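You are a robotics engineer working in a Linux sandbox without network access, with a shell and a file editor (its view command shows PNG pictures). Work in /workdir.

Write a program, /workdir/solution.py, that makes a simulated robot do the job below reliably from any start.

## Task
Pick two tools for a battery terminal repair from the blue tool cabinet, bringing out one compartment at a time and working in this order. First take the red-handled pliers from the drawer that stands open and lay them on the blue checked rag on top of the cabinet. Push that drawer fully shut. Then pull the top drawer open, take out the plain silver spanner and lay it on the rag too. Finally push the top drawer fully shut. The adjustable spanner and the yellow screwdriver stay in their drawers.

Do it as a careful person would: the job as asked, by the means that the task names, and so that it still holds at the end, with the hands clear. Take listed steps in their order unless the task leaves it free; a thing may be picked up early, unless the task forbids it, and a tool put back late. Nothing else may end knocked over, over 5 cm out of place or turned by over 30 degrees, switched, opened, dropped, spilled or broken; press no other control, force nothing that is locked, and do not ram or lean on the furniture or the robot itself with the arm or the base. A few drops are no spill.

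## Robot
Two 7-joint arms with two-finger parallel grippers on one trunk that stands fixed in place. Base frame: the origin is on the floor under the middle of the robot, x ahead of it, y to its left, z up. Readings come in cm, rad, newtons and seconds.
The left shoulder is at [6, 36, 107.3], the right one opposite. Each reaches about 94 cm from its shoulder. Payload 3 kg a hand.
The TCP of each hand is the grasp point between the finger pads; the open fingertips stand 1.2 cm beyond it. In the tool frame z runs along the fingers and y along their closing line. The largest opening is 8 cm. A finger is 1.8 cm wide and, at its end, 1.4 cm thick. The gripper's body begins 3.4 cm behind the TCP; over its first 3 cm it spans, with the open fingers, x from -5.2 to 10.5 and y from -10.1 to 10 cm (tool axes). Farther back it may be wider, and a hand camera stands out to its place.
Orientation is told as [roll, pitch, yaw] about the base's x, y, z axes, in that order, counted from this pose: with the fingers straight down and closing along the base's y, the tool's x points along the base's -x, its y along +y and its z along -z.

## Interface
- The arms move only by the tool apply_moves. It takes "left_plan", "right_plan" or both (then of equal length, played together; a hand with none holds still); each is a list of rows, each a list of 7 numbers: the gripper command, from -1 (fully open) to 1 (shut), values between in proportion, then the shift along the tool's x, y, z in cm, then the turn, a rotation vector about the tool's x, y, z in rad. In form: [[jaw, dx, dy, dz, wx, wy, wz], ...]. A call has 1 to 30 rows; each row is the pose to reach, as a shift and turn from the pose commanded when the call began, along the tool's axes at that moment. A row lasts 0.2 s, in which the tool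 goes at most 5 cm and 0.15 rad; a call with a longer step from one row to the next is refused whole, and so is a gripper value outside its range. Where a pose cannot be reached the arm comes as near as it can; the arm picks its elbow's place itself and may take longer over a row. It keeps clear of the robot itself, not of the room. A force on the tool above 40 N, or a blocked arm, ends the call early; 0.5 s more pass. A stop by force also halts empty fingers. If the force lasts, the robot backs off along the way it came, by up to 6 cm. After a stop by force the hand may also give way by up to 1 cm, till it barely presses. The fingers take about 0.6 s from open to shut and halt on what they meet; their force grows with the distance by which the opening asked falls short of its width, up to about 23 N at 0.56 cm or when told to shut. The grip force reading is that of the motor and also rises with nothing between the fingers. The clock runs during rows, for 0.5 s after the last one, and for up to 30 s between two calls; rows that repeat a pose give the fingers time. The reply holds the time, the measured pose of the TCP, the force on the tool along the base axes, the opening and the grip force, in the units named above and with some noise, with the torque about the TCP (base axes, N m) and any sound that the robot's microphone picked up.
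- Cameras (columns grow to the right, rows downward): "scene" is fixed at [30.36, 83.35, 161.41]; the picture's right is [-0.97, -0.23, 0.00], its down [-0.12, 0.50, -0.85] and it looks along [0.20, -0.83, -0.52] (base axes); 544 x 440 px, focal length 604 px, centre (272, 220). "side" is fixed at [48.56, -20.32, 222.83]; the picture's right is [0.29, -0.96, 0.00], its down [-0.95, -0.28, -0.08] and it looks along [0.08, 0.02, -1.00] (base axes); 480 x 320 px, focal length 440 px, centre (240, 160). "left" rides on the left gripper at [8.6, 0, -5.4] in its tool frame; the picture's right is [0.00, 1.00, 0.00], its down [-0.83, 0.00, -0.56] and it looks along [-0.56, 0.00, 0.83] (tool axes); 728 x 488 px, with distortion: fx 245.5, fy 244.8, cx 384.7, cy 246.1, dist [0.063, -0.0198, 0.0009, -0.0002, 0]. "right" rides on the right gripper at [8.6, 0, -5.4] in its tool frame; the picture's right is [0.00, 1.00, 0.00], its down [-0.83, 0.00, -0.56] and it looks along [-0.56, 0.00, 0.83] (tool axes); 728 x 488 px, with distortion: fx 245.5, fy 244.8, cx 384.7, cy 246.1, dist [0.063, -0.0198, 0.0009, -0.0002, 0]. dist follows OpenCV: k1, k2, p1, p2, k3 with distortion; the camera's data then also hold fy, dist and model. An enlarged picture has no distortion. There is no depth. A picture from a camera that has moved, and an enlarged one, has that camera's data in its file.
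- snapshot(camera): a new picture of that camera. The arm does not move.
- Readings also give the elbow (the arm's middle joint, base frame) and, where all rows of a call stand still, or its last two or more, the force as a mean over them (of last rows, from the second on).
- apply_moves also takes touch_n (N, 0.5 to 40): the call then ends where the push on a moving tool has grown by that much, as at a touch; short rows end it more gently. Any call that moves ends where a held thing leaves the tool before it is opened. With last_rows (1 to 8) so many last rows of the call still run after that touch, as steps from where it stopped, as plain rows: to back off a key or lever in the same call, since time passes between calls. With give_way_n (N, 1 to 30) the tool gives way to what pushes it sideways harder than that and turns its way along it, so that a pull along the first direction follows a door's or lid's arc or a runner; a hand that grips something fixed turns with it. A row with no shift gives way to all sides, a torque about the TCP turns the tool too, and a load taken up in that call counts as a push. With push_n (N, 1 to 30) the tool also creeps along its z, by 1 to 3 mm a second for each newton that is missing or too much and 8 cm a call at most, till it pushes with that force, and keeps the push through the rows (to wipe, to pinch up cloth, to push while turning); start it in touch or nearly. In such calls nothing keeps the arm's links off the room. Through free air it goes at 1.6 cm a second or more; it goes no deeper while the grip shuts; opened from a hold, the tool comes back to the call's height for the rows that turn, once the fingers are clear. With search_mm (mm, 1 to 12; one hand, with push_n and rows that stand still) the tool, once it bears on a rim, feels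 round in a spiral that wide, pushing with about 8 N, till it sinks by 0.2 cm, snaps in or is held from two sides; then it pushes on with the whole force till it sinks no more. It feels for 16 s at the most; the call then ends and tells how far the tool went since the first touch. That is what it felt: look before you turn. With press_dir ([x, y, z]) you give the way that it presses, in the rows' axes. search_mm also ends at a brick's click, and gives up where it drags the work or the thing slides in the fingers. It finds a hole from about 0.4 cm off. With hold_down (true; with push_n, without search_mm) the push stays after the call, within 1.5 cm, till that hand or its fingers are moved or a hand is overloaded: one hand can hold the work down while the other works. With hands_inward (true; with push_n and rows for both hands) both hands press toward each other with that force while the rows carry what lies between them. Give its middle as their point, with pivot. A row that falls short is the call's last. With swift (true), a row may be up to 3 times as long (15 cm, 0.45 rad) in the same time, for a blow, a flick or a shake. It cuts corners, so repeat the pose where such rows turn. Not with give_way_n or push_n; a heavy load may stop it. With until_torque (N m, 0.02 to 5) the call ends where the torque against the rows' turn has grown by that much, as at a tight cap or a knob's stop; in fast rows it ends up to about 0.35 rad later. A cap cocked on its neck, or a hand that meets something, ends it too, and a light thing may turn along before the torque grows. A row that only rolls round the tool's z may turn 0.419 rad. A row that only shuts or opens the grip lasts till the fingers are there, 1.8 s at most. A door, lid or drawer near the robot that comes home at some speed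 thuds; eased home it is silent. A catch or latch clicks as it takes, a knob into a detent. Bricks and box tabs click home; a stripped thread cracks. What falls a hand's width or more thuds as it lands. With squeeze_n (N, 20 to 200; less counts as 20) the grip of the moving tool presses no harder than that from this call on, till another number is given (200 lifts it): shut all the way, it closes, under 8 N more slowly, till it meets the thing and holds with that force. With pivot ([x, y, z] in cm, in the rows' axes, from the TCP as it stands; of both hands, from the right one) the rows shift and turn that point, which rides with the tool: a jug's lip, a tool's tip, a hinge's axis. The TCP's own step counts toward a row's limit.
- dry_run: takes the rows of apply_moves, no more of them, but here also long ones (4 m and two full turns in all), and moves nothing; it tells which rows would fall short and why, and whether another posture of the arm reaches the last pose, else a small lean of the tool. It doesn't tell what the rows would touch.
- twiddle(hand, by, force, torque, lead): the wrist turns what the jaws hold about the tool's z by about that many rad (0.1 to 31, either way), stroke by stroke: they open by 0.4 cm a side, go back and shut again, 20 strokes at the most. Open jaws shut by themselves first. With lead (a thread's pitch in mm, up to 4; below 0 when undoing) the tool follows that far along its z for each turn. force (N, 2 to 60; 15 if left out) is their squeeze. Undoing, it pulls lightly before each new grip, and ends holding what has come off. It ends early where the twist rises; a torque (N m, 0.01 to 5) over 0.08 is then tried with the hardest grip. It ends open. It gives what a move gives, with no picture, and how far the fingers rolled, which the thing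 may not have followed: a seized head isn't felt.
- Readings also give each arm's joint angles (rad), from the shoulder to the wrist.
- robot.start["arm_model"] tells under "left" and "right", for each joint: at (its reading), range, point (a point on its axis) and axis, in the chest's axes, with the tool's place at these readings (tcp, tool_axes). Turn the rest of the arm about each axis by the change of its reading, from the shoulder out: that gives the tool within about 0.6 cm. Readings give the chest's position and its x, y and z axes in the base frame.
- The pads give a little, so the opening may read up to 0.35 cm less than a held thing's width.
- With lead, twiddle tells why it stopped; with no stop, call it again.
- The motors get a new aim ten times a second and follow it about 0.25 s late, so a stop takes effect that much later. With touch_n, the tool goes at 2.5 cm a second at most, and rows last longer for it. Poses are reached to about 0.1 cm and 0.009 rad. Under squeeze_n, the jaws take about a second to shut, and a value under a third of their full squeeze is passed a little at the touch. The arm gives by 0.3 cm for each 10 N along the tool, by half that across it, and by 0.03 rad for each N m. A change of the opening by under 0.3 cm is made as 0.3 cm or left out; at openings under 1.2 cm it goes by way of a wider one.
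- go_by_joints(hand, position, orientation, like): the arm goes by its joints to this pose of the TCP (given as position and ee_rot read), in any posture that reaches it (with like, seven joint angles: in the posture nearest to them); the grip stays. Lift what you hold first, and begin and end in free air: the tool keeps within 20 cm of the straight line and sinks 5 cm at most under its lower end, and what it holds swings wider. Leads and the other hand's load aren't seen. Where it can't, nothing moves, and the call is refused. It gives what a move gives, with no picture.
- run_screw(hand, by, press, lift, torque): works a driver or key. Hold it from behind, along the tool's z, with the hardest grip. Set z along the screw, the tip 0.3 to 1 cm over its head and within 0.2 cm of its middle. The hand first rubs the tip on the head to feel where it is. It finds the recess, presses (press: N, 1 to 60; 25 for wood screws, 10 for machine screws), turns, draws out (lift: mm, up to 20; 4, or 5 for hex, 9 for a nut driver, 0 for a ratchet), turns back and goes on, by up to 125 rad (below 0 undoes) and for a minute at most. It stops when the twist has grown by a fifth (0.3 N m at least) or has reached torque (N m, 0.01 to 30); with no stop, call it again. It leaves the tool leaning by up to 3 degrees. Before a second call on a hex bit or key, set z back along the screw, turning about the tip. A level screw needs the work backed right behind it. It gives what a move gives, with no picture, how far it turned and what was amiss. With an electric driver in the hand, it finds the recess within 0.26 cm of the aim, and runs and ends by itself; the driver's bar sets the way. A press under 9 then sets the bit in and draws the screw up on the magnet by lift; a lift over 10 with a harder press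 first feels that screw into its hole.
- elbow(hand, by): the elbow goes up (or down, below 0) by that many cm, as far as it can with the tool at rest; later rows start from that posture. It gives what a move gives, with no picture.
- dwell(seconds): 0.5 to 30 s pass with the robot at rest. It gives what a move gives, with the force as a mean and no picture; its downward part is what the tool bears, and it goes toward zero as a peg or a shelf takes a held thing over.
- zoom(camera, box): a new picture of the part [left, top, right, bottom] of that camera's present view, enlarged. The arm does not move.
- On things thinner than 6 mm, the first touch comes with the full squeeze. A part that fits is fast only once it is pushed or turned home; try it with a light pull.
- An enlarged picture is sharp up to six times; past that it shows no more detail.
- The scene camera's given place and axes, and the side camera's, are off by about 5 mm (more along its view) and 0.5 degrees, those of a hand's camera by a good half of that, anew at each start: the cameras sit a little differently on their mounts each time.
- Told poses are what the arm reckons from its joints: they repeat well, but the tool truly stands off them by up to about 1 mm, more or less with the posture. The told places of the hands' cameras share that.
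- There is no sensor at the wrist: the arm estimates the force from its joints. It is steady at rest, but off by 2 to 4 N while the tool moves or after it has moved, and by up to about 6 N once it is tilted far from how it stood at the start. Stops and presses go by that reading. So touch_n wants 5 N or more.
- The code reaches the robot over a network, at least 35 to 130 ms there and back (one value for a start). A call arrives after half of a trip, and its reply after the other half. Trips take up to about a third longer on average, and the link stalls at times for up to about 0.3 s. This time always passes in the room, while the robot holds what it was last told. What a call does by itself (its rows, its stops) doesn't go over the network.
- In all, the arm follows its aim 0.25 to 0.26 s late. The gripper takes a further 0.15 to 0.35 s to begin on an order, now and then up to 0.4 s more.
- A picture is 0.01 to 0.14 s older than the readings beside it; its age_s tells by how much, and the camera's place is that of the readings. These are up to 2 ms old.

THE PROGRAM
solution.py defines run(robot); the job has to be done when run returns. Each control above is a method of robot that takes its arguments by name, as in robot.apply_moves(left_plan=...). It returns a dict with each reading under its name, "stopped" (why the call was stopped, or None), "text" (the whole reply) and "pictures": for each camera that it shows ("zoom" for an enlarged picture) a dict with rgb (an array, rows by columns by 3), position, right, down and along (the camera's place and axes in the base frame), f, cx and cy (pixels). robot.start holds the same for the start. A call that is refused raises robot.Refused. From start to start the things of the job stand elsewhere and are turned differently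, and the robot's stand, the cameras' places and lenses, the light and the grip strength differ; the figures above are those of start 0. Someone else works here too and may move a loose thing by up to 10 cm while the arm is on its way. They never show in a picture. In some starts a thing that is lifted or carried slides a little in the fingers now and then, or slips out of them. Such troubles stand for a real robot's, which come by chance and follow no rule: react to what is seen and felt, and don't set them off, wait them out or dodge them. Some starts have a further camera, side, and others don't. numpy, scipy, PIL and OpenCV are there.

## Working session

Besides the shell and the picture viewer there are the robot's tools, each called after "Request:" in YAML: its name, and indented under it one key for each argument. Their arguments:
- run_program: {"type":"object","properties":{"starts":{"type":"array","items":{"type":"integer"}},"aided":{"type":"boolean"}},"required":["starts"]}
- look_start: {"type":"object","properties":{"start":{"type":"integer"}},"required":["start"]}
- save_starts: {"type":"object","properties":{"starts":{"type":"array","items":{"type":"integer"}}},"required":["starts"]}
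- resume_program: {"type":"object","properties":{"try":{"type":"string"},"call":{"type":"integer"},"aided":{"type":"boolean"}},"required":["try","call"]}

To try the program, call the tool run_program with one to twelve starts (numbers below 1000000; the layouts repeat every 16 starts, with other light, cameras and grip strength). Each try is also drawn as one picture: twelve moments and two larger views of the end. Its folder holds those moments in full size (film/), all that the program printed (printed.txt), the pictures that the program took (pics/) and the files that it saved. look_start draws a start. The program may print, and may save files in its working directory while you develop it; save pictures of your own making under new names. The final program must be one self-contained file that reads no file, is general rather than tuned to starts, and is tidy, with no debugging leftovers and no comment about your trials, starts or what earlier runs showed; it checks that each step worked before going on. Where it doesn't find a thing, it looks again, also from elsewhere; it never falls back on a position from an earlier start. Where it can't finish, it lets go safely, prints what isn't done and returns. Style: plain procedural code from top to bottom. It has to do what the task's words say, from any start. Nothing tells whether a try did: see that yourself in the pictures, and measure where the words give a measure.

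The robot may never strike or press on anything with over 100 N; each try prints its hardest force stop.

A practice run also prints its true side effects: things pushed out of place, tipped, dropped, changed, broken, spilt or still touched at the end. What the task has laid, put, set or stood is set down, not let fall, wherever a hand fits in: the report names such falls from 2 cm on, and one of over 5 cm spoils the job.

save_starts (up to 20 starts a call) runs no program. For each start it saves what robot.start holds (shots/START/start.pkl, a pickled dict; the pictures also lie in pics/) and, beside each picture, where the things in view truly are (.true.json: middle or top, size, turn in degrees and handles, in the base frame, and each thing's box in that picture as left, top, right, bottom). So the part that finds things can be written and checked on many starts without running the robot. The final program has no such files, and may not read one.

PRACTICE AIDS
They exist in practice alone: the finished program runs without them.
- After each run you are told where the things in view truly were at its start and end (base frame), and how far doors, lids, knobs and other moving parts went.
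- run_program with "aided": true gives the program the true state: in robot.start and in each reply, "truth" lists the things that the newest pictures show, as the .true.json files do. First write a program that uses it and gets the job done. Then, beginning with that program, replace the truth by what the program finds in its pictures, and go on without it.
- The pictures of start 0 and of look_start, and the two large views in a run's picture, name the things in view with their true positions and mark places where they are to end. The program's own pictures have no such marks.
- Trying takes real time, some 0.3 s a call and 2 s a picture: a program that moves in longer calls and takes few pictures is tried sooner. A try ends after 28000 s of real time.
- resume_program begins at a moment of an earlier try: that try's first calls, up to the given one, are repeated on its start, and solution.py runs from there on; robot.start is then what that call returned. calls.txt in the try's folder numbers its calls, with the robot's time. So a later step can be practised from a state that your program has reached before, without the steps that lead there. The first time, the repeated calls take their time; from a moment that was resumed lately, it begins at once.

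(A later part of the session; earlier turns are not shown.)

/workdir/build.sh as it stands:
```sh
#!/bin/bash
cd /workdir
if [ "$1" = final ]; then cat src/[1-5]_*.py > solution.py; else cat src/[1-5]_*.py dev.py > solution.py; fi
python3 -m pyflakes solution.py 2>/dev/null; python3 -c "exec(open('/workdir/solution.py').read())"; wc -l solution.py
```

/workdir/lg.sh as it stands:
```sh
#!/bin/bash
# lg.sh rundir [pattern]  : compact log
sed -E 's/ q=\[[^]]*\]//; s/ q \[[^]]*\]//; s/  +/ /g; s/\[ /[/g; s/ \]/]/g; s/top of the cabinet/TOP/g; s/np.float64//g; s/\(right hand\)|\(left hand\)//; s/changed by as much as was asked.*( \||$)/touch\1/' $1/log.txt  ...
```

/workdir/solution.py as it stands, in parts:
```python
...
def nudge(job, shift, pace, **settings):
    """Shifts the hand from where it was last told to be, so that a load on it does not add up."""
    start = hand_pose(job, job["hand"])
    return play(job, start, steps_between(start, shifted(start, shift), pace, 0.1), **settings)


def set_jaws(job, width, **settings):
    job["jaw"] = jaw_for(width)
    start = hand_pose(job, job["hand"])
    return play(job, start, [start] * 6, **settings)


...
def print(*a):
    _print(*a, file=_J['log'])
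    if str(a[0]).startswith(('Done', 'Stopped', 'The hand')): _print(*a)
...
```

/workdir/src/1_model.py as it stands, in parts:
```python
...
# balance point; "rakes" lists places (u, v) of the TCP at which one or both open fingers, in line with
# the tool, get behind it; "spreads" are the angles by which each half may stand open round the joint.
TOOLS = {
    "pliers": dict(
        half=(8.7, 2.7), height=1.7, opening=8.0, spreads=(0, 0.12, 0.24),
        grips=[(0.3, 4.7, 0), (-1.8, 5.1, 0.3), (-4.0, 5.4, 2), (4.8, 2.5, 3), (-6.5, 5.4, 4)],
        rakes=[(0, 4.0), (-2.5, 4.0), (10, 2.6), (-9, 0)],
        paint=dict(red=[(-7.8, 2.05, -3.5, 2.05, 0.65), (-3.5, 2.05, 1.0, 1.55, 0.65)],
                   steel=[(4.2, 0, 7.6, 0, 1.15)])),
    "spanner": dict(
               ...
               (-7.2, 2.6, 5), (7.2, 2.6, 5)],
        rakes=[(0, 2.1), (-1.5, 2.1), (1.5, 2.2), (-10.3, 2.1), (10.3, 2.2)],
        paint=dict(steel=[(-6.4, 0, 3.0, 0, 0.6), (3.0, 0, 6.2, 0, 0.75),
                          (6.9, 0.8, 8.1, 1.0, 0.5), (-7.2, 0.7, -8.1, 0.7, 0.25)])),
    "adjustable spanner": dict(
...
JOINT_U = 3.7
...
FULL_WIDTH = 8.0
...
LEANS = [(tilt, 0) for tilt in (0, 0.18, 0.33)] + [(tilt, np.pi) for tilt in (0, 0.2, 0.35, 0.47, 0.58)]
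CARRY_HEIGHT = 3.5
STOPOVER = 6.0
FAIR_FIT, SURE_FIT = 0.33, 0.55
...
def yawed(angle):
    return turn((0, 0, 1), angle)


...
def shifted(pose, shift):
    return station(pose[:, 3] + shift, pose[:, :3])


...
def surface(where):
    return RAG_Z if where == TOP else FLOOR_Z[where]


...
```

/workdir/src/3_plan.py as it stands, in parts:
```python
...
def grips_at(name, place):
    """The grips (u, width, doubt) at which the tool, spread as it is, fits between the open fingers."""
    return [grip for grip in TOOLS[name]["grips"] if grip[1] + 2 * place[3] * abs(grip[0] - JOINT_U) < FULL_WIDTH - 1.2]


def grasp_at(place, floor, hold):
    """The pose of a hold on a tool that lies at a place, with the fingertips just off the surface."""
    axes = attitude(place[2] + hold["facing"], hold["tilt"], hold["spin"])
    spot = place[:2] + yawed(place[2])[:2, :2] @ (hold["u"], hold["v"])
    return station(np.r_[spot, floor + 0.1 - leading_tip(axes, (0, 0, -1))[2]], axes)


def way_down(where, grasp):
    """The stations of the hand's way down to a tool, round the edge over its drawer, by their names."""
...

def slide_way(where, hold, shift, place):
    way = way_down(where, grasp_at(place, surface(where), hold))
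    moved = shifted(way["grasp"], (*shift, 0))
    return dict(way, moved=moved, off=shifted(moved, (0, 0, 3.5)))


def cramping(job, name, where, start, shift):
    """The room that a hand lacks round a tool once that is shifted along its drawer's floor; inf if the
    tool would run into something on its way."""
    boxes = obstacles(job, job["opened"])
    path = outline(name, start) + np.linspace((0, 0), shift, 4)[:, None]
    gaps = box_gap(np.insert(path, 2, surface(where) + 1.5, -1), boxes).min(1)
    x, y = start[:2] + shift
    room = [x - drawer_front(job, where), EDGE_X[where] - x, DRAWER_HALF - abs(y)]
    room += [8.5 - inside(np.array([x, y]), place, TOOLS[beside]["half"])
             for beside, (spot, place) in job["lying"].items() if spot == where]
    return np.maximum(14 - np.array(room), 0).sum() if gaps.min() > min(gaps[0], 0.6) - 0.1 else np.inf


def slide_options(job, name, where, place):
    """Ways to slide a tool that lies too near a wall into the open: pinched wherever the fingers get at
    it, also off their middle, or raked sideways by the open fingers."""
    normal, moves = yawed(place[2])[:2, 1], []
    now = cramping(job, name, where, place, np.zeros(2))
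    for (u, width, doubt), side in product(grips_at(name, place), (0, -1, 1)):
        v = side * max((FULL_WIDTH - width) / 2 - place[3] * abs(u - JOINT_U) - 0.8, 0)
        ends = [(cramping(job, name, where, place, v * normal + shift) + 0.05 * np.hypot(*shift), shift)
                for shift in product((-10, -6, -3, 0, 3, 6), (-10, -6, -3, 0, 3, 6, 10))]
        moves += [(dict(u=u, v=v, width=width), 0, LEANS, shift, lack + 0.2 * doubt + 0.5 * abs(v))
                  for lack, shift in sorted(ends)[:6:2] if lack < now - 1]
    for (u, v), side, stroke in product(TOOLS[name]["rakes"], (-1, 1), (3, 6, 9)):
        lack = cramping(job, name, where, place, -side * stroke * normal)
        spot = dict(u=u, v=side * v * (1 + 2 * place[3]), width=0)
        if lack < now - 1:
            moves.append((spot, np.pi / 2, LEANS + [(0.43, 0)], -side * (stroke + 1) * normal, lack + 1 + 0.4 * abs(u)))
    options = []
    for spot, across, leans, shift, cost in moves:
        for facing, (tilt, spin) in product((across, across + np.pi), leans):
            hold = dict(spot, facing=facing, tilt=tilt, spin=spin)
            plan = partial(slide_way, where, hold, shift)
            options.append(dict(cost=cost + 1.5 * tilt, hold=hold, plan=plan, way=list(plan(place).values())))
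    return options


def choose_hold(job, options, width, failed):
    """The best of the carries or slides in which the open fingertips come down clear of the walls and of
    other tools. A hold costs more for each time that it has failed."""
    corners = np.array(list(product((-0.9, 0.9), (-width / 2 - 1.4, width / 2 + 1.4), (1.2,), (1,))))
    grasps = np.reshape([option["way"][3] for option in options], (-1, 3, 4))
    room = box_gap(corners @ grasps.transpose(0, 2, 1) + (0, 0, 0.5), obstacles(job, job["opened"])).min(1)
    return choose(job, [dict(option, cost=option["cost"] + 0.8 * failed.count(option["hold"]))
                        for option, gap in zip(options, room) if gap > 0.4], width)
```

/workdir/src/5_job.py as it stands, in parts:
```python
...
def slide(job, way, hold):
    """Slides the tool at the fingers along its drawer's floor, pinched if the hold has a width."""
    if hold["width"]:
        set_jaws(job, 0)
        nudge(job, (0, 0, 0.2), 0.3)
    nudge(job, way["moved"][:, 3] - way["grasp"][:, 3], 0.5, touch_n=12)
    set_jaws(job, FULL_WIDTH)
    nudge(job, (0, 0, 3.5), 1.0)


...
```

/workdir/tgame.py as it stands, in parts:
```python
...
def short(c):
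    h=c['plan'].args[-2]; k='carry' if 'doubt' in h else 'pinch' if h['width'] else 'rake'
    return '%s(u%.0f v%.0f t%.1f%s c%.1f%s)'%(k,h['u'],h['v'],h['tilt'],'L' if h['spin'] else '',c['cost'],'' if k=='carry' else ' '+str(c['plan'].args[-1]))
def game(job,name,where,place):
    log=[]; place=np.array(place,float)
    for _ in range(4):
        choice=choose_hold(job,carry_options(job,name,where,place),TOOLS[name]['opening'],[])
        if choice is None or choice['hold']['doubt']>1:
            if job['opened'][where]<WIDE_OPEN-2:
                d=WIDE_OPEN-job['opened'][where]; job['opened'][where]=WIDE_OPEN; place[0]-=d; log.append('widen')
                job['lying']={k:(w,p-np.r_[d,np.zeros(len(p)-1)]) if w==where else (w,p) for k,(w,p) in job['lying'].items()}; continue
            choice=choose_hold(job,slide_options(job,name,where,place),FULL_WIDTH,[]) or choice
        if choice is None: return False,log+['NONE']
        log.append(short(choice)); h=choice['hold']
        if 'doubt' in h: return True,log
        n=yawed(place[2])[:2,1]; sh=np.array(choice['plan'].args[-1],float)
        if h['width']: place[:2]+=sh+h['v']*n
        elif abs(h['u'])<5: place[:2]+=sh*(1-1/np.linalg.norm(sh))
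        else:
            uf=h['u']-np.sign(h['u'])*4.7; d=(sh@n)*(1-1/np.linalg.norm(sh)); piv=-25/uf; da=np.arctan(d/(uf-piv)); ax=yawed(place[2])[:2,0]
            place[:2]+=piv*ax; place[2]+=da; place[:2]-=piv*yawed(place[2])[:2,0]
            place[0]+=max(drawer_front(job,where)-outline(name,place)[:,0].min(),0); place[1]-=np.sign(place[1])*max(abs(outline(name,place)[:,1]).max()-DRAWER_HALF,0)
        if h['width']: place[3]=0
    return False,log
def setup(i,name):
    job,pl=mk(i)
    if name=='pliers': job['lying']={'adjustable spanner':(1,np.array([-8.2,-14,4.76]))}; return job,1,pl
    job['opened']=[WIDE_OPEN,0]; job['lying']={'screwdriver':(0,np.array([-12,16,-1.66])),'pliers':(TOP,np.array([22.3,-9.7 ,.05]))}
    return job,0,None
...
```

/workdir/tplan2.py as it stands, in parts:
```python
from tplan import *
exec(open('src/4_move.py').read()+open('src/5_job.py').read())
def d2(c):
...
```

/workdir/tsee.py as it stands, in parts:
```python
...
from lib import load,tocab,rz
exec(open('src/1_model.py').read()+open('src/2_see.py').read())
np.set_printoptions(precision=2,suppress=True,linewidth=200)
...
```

```bash
cd /workdir && cp -r src src_v2 && python3 - <<'E'
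def sub(f,a,b,n=1):
    s=open(f).read(); assert s.count(a)>=1,(f,a); open(f,'w').write(s.replace(a,b))
M,P,J='src/1_model.py','src/3_plan.py','src/5_job.py'
sub(M,'''# the tool, get behind it; "spreads" are the angles by which each half may stand open round the joint.''','''# the tool, get behind it; "backs" lists places (u, v, height) on it that a fingertip can press on;
# "spreads" are the angles by which each half may stand open round the joint.''')
sub(M,'''(10, 2.6), (-9, 0)],
''','''(10, 2.6), (-9, 0)],
        backs=[(4.2, 0, 1.3), (-3.5, 2.05, 1.3), (-3.5, -2.05, 1.3)],
''')
sub(M,'''(10.3, 2.2)],
''','''(10.3, 2.2)],
        backs=[(u, 0, 0.6) for u in (-5.5, -2.5, 0, 2.5, 5.5)],
''')
s=open(P).read()
a=s.index('def slide_way'); b=s.index('def cramping'); c=s.index('def slide_options'); d=s.index('def choose_hold')
s=s[:a]+'''def slide_way(where, hold, shift, place):
    way = way_down(where, grasp_at(place, surface(where) + hold["above"], hold))
    moved = shifted(way["grasp"], (*shift, 0))
    return dict(way, moved=moved, off=shifted(moved, (0, 0, 3.5)))


'''+s[b:c]+'''def slide_options(job, name, where, place):
    """Ways to slide a tool that lies too near a wall into the open: pinched wherever the fingers get at
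    it, also off their middle, raked sideways by the open fingers, or dragged under one fingertip."""
    normal, moves = yawed(place[2])[:2, 1], []
    now = cramping(job, name, where, place, np.zeros(2))

    def best_shifts(offset):
        ends = [(cramping(job, name, where, place, offset * normal + shift) + 0.05 * np.hypot(*shift), shift)
                for shift in product((-10, -6, -3, 0, 3, 6), (-10, -6, -3, 0, 3, 6, 10))]
        return [(lack, shift) for lack, shift in sorted(ends)[:6:2] if lack < now - 1]

    for (u, width, doubt), side in product(grips_at(name, place), (0, -1, 1)):
        v = side * max((FULL_WIDTH - width) / 2 - place[3] * abs(u - JOINT_U) - 0.8, 0)
        moves += [(dict(u=u, v=v, width=width, above=0), 0, LEANS, shift, lack + 0.2 * doubt + 0.5 * abs(v))
                  for lack, shift in best_shifts(v)]
    for (u, v), side, stroke in product(TOOLS[name]["rakes"], (-1, 1), (3, 6, 9)):
        lack = cramping(job, name, where, place, -side * stroke * normal)
        spot = dict(u=u, v=side * v * (1 + 2 * place[3]), width=0, above=0)
        if lack < now - 1:
            moves.append((spot, np.pi / 2, LEANS + DEEP_LEANS, -side * (stroke + 1) * normal, lack + 1 + 0.4 * abs(u)))
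    for (lack, shift), (u, v, height), finger, skew in product(
            best_shifts(0)[:1], TOOLS[name]["backs"], (-4.7, 4.7), np.arange(-0.9, 0.91, 0.225)):
        v += np.sign(v) * place[3] * abs(u - JOINT_U)
        spot = dict(u=u + finger * np.cos(skew), v=v + finger * np.sin(skew), width=0, above=height)
        moves.append((spot, np.pi / 2 + skew, DEEP_LEANS, shift, lack + 5 + 0.2 * abs(u)))
    options = []
    for spot, across, leans, shift, cost in moves:
        for facing, (tilt, spin) in product((across, across + np.pi), leans):
            hold = dict(spot, facing=facing, tilt=tilt, spin=spin)
            plan = partial(slide_way, where, hold, shift)
            options.append(dict(cost=cost + 1.5 * tilt, hold=hold, plan=plan, way=list(plan(place).values())))
    return options


'''+s[d:]
open(P,'w').write(s)
sub(M,'CARRY_HEIGHT = 3.5\n','DEEP_LEANS = [(0.43, 0), (0.52, 0), (0.85, np.pi)]\nCARRY_HEIGHT = 3.5\n')
sub(J,'''    """Slides the tool at the fingers along its drawer's floor, pinched if the hold has a width."""
    if hold["width"]:
        set_jaws(job, 0)
        nudge(job, (0, 0, 0.2), 0.3)
    nudge(job, way["moved"][:, 3] - way["grasp"][:, 3], 0.5, touch_n=12)
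''','''    """Slides the tool at the fingers along its drawer's floor: pinched, pressed on or just raked."""
    if hold["width"]:
        set_jaws(job, 0)
    nudge(job, (0, 0, -0.2 if hold["above"] else 0.15), 0.1)
    nudge(job, way["moved"][:, 3] - way["grasp"][:, 3], 0.5, touch_n=20 if hold["above"] else 12)
''')
sub('tgame.py',"'pinch' if h['width'] else 'rake'","'pinch' if h['width'] else 'drag' if h['above'] else 'rake'")
sub('tgame.py',"        elif abs(h['u'])<5:","        elif h['above']: place[:2]+=sh\n        elif abs(h['u'])<5:")
E
cat > tdbg3.py <<'E'
from tgame import *
for i,pl in ((13,(.59,-10.33,69)),(11,(.66,-1.18,-92)),(6,(.08,.21,-63)),(0,(-1.43,-8.79,89)),(2,(-.27,-14.23,62)),(3,(1.5,-10,90)),(3,(2.3,-10,90)),(14,(2,-16,100)),(13,(2.5,-18,70)),(13,(4,-12,60))):
    job,w,_=setup(i,'spanner'); t=time.time(); print(i,pl,*game(job,'spanner',w,(pl[0],pl[1],np.radians(pl[2]),0)),'%.0fs'%(time.time()-t),flush=True)
E
python3 tdbg3.py
cat > devdrag.py <<'E'

# ---- test hook: only drags; the first one shoves the spanner to the back
_slide_options, _slide = slide_options, slide
def slide_options(job, name, where, place):
    options = _slide_options(job, name, where, place)
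    return [dict(o, cost=o["cost"] - 8) if o["hold"]["above"] else o for o in options]
E
./build.sh && cat devdrag.py >> solution.py
```

```text
13 (0.59, -10.33, 69) True ['drag(u4 v3 t0.4 c7.5 (-10, 0))', 'pinch(u0 v0 t0.0L c0.2 (-3, 0))', 'carry(u2 v0 t0.6L c1.8)'] 7s
11 (0.66, -1.18, -92) True ['drag(u4 v-2 t0.8L c8.3 (-10, -3))', 'carry(u-2 v0 t0.2L c0.7)'] 4s
6 (0.08, 0.21, -63) True ['drag(u4 v-3 t0.4 c7.1 (-10, -6))', 'carry(u-2 v0 t0.3L c0.9)'] 4s
0 (-1.43, -8.79, 89) True ['rake(u2 v-2 t0.5 c2.8 [-10.     0.17])', 'carry(u0 v0 t0.2L c0.4)'] 4s
2 (-0.27, -14.23, 62) True ['drag(u3 v4 t0.4 c6.7 (-10, 0))', 'carry(u2 v0 t0.2L c0.7)'] 4s
3 (1.5, -10, 90) True ['drag(u5 v1 t0.5 c8.6 (-10, 0))', 'carry(u2 v0 t0.6L c1.8)'] 3s
3 (2.3, -10, 90) False ['NONE'] 2s
14 (2, -16, 100) True ['drag(u1 v2 t0.5 c10.2 (-10, 3))', 'carry(u2 v0 t0.0 c1.4)'] 4s
13 (2.5, -18, 70) True ['drag(u1 v3 t0.5 c10.1 (-10, 3))', 'carry(u0 v0 t0.2 c6.4)'] 3s
13 (4, -12, 60) True ['drag(u-10 v0 t0.8L c12.7 (-10, 0))', 'pinch(u-4 v0 t0.0L c0.7 (-6, 0))', 'carry(u2 v0 t0.6L c1.8)'] 7s
1276 solution.py
```

Request:
run_program:
  starts: [134,143]
  aided: true

```text
start 134: the program ran to its end; ended at 420 s after 172 calls; force stops 1, the hardest at 40 N; side effects: none; picture: runs/011_start134/film.png
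truly, at the start (base frame, cm): pliers middle [52.8, 4.8, 73.7], turned 42.0 degrees; blue checked rag middle [89.2, -17.2, 96.3], its own corners [[76.1, -5.5, 96.3], [77.3, -29.4, 96.3], [101.4, -28.4, 96.3], [100.3, -4.5, 96.3]], 100% lying open; second tool cabinet drawer middle [50.3, -13.0, 75.5], slid to 30.0 (shut 0.0, open 37.5); top tool cabinet drawer middle [80.3, -13.0, 86.3], slid to 0.0 (shut 0.0, open 37.5)
truly, at the end (base frame, cm): pliers middle [89.4, -23.2, 97.1], turned 3.0 degrees; blue checked rag middle [89.2, -17.2, 96.3], its own corners [[76.1, -5.5, 96.3], [77.3, -29.4, 96.3], [101.4, -28.4, 96.3], [100.3, -4.5, 96.3]], 100% lying open; second tool cabinet drawer middle [80.3, -13.0, 75.5], slid to -0.0 (shut 0.0, open 37.5); top tool cabinet drawer middle [80.3, -13.0, 86.3], slid to -0.0 (shut 0.0, open 37.5); spanner middle [89.2, -13.2, 96.8], turned -176.0 degrees
truly, parts that move: second tool cabinet drawer slides from 0 (shut) to 375 (open) mm: 300 at the start, -0 to 300 on the way, -0 at the end; top tool cabinet drawer slides from 0 (shut) to 375 (open) mm: 0 at the start, 0 to 370.8 on the way, -0 at the end; fourth tool cabinet drawer slides from 0 (shut) to 375 (open) mm: 0 at the start, 0 to 0 on the way, 0 at the end; digital scale tare button slides from 0 (shut) to 2 (open) mm: -0 at the start, -0 to -0 on the way, -0 at the end; third tool cabinet drawer slides from 0 (shut) to 375 (open) mm: 0 at the start, 0 to 0 on the way, 0 at the end
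Stopped, since the top drawer does not shut. Not done: shut the top drawer; check the tools on the rag.

start 143: the program ran to its end; ended at 452 s after 184 calls; force stops 0; side effects: none; picture: runs/011_start143/film.png
truly, at the start (base frame, cm): pliers middle [58.6, 11.7, 73.7], turned -30.0 degrees; blue checked rag middle [84.2, -12.2, 96.3], its own corners [[71.1, -0.5, 96.3], [72.3, -24.4, 96.3], [96.4, -23.4, 96.3], [95.3, 0.5, 96.3]], 100% lying open; second tool cabinet drawer middle [45.3, -8.0, 75.5], slid to 30.0 (shut 0.0, open 37.5); top tool cabinet drawer middle [75.3, -8.0, 86.3], slid to 0.0 (shut 0.0, open 37.5); adjustable spanner middle [51.1, -21.9, 73.7], turned -88.0 degrees
truly, at the end (base frame, cm): pliers middle [84.2, -16.9, 97.1], turned -176.0 degrees; blue checked rag middle [84.2, -12.2, 96.3], its own corners [[71.1, -0.5, 96.3], [72.3, -24.4, 96.3], [96.4, -23.4, 96.3], [95.3, 0.4, 96.3]], 100% lying open; second tool cabinet drawer middle [75.3, -8.0, 75.5], slid to -0.0 (shut 0.0, open 37.5); top tool cabinet drawer middle [75.3, -8.0, 86.3], slid to -0.0 (shut 0.0, open 37.5); spanner middle [83.9, -7.4, 96.8], turned -177.0 degrees
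truly, parts that move: second tool cabinet drawer slides from 0 (shut) to 375 (open) mm: 300 at the start, -0 to 374.7 on the way, -0 at the end; top tool cabinet drawer slides from 0 (shut) to 375 (open) mm: 0 at the start, 0 to 370.7 on the way, -0 at the end; third tool cabinet drawer slides from 0 (shut) to 375 (open) mm: 0 at the start, 0 to 0 on the way, 0 at the end; digital scale tare button slides from 0 (shut) to 2 (open) mm: -0 at the start, -0 to -0 on the way, -0 at the end; fourth tool cabinet drawer slides from 0 (shut) to 375 (open) mm: 0 at the start, 0 to 0 on the way, 0 at the end
Done: the pliers and the spanner lie on the rag and both drawers are shut.
```

```bash
cd /workdir; cp -r runs/011_start134 keep/ 2>/dev/null; W=185 ./lg.sh runs/011_start134 | sed -n '/^SLIDE/,/^LOOK/p' | head -24; echo ...; W=185 ./lg.sh runs/011_start134 | sed -n '/PUSH_DRAWER .0, 0.0/,$p' | grep -v " go t" | head -48; echo; W=185 ./lg.sh runs/011_start143 | grep -B5 -A5 "^SLIDE" | grep -v "snapshot\|find_tool"
```

```text
SLIDE []
 #79 ap3 t=193 p=[-8.18 -2.45 85.79] F=[1. -1. 4.] w=7.99 g=0 
 #80 ap21 t=198 p=[-18.23 -5.42 85.68] F=[1. -1. 1.] w=7.99 g=0 {'touch_n': 20} | span [-9.12 -6.32 84.1] y100 t1
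 #81 ap6 t=200 p=[-18.21 -5.43 85.66] F=[1. -1. 1.] w=7.99 g=0 
 #82 ap4 t=201 p=[-18.2 -5.43 89.12] F=[0. -0. 0.] w=7.99 g=0 
WITHDRAW []
 #83 ap11 t=208 p=[-19.13 -6.86 103.94] F=[-1. 1. 0.] w=7.99 g=0 {'touch_n': 15} 
LOOK [0, 0]
...
PUSH_DRAWER [0, 0.0]
 choose cost 0.2 {} goal at [-41.06 12. 100.74] z [0.72 -0. -0.7] (0.3s)
 #114 ap6 t=280 p=[-41.12 11.98 100.71] F=[1. 1. 1.] w=0.00 g=22 
 #115 ap6 t=285 p=[-41.04 12.02 91.82] F=[-0. -1. 1.] w=0.00 g=21 {'touch_n': 10} 
 #116 ap6 t=287 p=[-38.69 11.95 91.71] F=[-2. 0. 0.] w=0.00 g=21 | top=36.97
 #117 ap30 t=293 p=[-9.43 11.9 91.7] F=[-2. 1. 1.] w=0.00 g=21 | top=7.70
 #118 ap7 t=295 p=[-3.64 11.92 91.71] F=[-1. 1. -0.] w=0.00 g=21 | top=1.91
 #119 ap25 t=299 p=[-1.73 11.97 91.73] F=[-1. -1. 0.] w=0.00 g=21 {'touch_n': 12} ['heard: click'] STOP row 17 : touch
 #120 ap9 t=302 p=[-9.7 11.92 99.71] F=[0. 2. -1.] w=0.00 g=21 
LOOK [0, 0]
 choose cost 0.0 {} goal at [-25.46 -0. 108.86] z [0.53 0. -0.85] (0.1s)
 #123 ap6 t=308 p=[-25.5 -0.01 108.83] F=[1. -0. -0.] w=7.99 g=0 
 #124 snapshot {'camera': 'right'}
 measure_drawer (0, 7.07) (0.0s)
PUSH_DRAWER [0, 0.0]
 choose cost 0.1 {} goal at [-11.36 4. 99.77] z [0.93 -0. -0.36] (0.5s)
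 #128 ap6 t=317 p=[-11.34 4.01 99.73] F=[-1. 2. 1.] w=0.00 g=21 
 #129 ap6 t=321 p=[-11.45 3.97 90.83] F=[1. 0. 0.] w=0.00 g=21 {'touch_n': 10} 
 #130 ap7 t=323 p=[-8.8 4.01 90.76] F=[-0. 1. 1.] w=0.00 g=21 
 #131 ap7 t=325 p=[-3.68 3.93 90.72] F=[-1. 2. -0.] w=0.00 g=21 
 #132 ap24 t=329 p=[-1.84 4. 90.83] F=[-2. 0. 1.] w=0.00 g=21 {'touch_n': 12} STOP row 17 : touch
 #133 ap12 t=331 p=[-1.84 4.02 90.86] F=[-4. -0. 2.] w=0.00 g=21 {'touch_n': 22} STOP row 8 : touch
 #134 ap12 t=334 p=[-1.84 4.03 90.82] F=[-6. -1. 3.] w=0.00 g=21 {'touch_n': 32} STOP row 11 : touch
 #135 ap9 t=337 p=[-9.71 4.05 98.8] F=[-1. 1. 0.] w=0.00 g=21 
LOOK [0, 0]
 choose cost 0.0 {} goal at [-25.46 -0. 108.86] z [0.53 0. -0.85] (0.2s)
 #139 ap6 t=345 p=[-25.46 0.03 108.82] F=[-1. -1. -2.] w=7.99 g=0 
 #140 snapshot {'camera': 'right'}
 measure_drawer (0, 7.06) (0.0s)
PUSH_DRAWER [0, 0.0]
 choose cost 0.2 {} goal at [-11.57 3.2 100.74] z [0.69 -0.21 -0.7] (0.5s)
 #143 ap6 t=352 p=[-11.57 3.24 100.71] F=[0. -1. -1.] w=0.00 g=18 
 #144 ap6 t=357 p=[-11.55 3.11 91.72] F=[-1. 0. 0.] w=0.00 g=18 {'touch_n': 10} 
 #145 ap6 t=359 p=[-9.04 3.19 91.75] F=[-1. 1. 2.] w=0.00 g=18 
 #146 ap7 t=361 p=[-3.89 3.21 91.75] F=[-0. 0. 0.] w=0.00 g=18 
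 #147 ap24 t=365 p=[-2.05 3.22 91.8] F=[-1. -1. 0.] w=0.00 g=18 {'touch_n': 12} STOP row 17 : touch
 #148 ap12 t=367 p=[-2.05 3.22 91.83] F=[-5. -2. 1.] w=0.00 g=17 {'touch_n': 22} STOP row 7 : touch
 #149 ap12 t=369 p=[-2.15 2.99 91.87] F=[-1. -0. -0.] w=0.24 g=0 {'touch_n': 32} STOP row 9 : passed its limit at 40 N (the readings are from after t
 #150 ap9 t=372 p=[-10. 3.12 99.81] F=[1. 0. -0.] w=0.00 g=0 
LOOK [0, 0]
 choose cost 0.0 {} goal at [-25.46 -0. 108.86] z [0.53 0. -0.85] (0.2s)
 #153 ap6 t=378 p=[-25.47 0.05 108.82] F=[-1. -0. -0.] w=7.99 g=0 
 #154 snapshot {'camera': 'right'}
 measure_drawer (0, 7.09) (0.0s)
PUSH_DRAWER [0, 0.0]
 choose cost 0.1 {} goal at [-11.38 4. 99.77] z [0.93 -0. -0.36] (0.5s)
 #158 ap6 t=386 p=[-11.34 3.99 99.75] F=[0. 0. -1.] w=0.00 g=18 
 #159 ap6 t=391 p=[-11.44 4.01 90.81] F=[-1. -1. 0.] w=0.00 g=18 {'touch_n': 10} 

 #22 ap15 t=60 p=[-6.25 20.54 76.17] F=[-1. -1. 0.] w=7.95 g=0 {'touch_n': 6} 
 #23 ap21 t=64 p=[-6.26 20.51 75.65] F=[-1. -1. 1.] w=7.95 g=0 {'touch_n': 6} STOP row 15 : touch
 #24 ap1 t=64 p=[-6.26 20.5 75.66] F=[-0. -0. 0.] w=7.95 g=0 
SLIDE []
 #25 ap3 t=66 p=[-6.25 20.51 75.63] F=[-1. -1. 4.] w=7.95 g=0 
 #26 ap24 t=71 p=[-16.28 14.56 75.44] F=[1. -0. -1.] w=7.95 g=0 {'touch_n': 20} | plie [-9.24 17.79 73.7] y-7 t1; sec=37.47
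 #27 ap6 t=73 p=[-16.27 14.56 75.43] F=[1. -1. -1.] w=7.95 g=0 
 #28 ap4 t=74 p=[-16.27 14.55 78.91] F=[-2. 0. 0.] w=7.95 g=0 
WITHDRAW []
--
 #124 ap15 t=311 p=[-6.78 -22.69 86.15] F=[1. -1. 0.] w=7.98 g=0 {'touch_n': 6} 
 #125 ap19 t=314 p=[-6.77 -22.65 85.72] F=[0. -0. 1.] w=7.98 g=0 {'touch_n': 6} STOP row 11 : touch
 #126 ap1 t=314 p=[-6.77 -22.65 85.72] F=[0. -0. 1.] w=7.98 g=0 
SLIDE []
 #127 ap3 t=316 p=[-6.75 -22.63 85.69] F=[-2. -1. 8.] w=7.95 g=0 
 #128 ap29 t=322 p=[-16.79 -12.76 85.69] F=[1. -1. 2.] w=7.98 g=0 {'touch_n': 20} | span [-10.04 -12.51 84.1] y151 t1
 #129 ap6 t=324 p=[-16.79 -12.76 85.69] F=[1. -1. 2.] w=7.98 g=0 
 #130 ap4 t=325 p=[-16.86 -12.68 89.08] F=[-1. -0. -1.] w=7.98 g=0 
WITHDRAW []
```

```bash
cd /workdir; ls; wc -l src/*; cat build.sh; ls runs; ls keep
```

```text
base.py
build.sh
dev.py
devdrag.py
devdrop.py
e1.py
fitgeo.py
keep
lg.sh
lib.py
mont.py
pics
runs
shots
sm.sh
solution.py
src
src_v1
src_v2
start0
t1.py
t2.py
t3.py
t4.py
tb.py
tb2.py
tdbg.py
tdbg2.py
tdbg3.py
tdraw.py
tfalse.py
tgame.py
tlay.py
tmp
tplan.py
tplan2.py
tplan3.py
tsee.py
tset.py
ttool.py
  312 src/1_model.py
  293 src/2_see.py
  237 src/3_plan.py
   91 src/4_move.py
  281 src/5_job.py
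 1214 total
#!/bin/bash
cd /workdir
if [ "$1" = final ]; then cat src/[1-5]_*.py > solution.py; else cat src/[1-5]_*.py dev.py > solution.py; fi
python3 -m pyflakes solution.py 2>/dev/null; python3 -c "exec(open('/workdir/solution.py').read())"; wc -l solution.py
002_start0
003_start0
005_start0
006_start13
006_start14
006_start15
006_start4
007_start14
007_start15
007_start4
007_start9
008_start1
008_start10
008_start11
008_start12
008_start2
008_start3
008_start30
008_start5
008_start6
008_start7
008_start8
009_start100
009_start101
009_start102
009_start103
009_start104
009_start105
009_start106
009_start107
009_start108
009_start109
009_start110
009_start111
010_start112
010_start113
010_start114
010_start118
010_start120
010_start122
010_start123
010_start126
011_start134
011_start143
008_start3
008_start30
009_start100
009_start103
009_start106
010_start122
010_start123
011_start134
```

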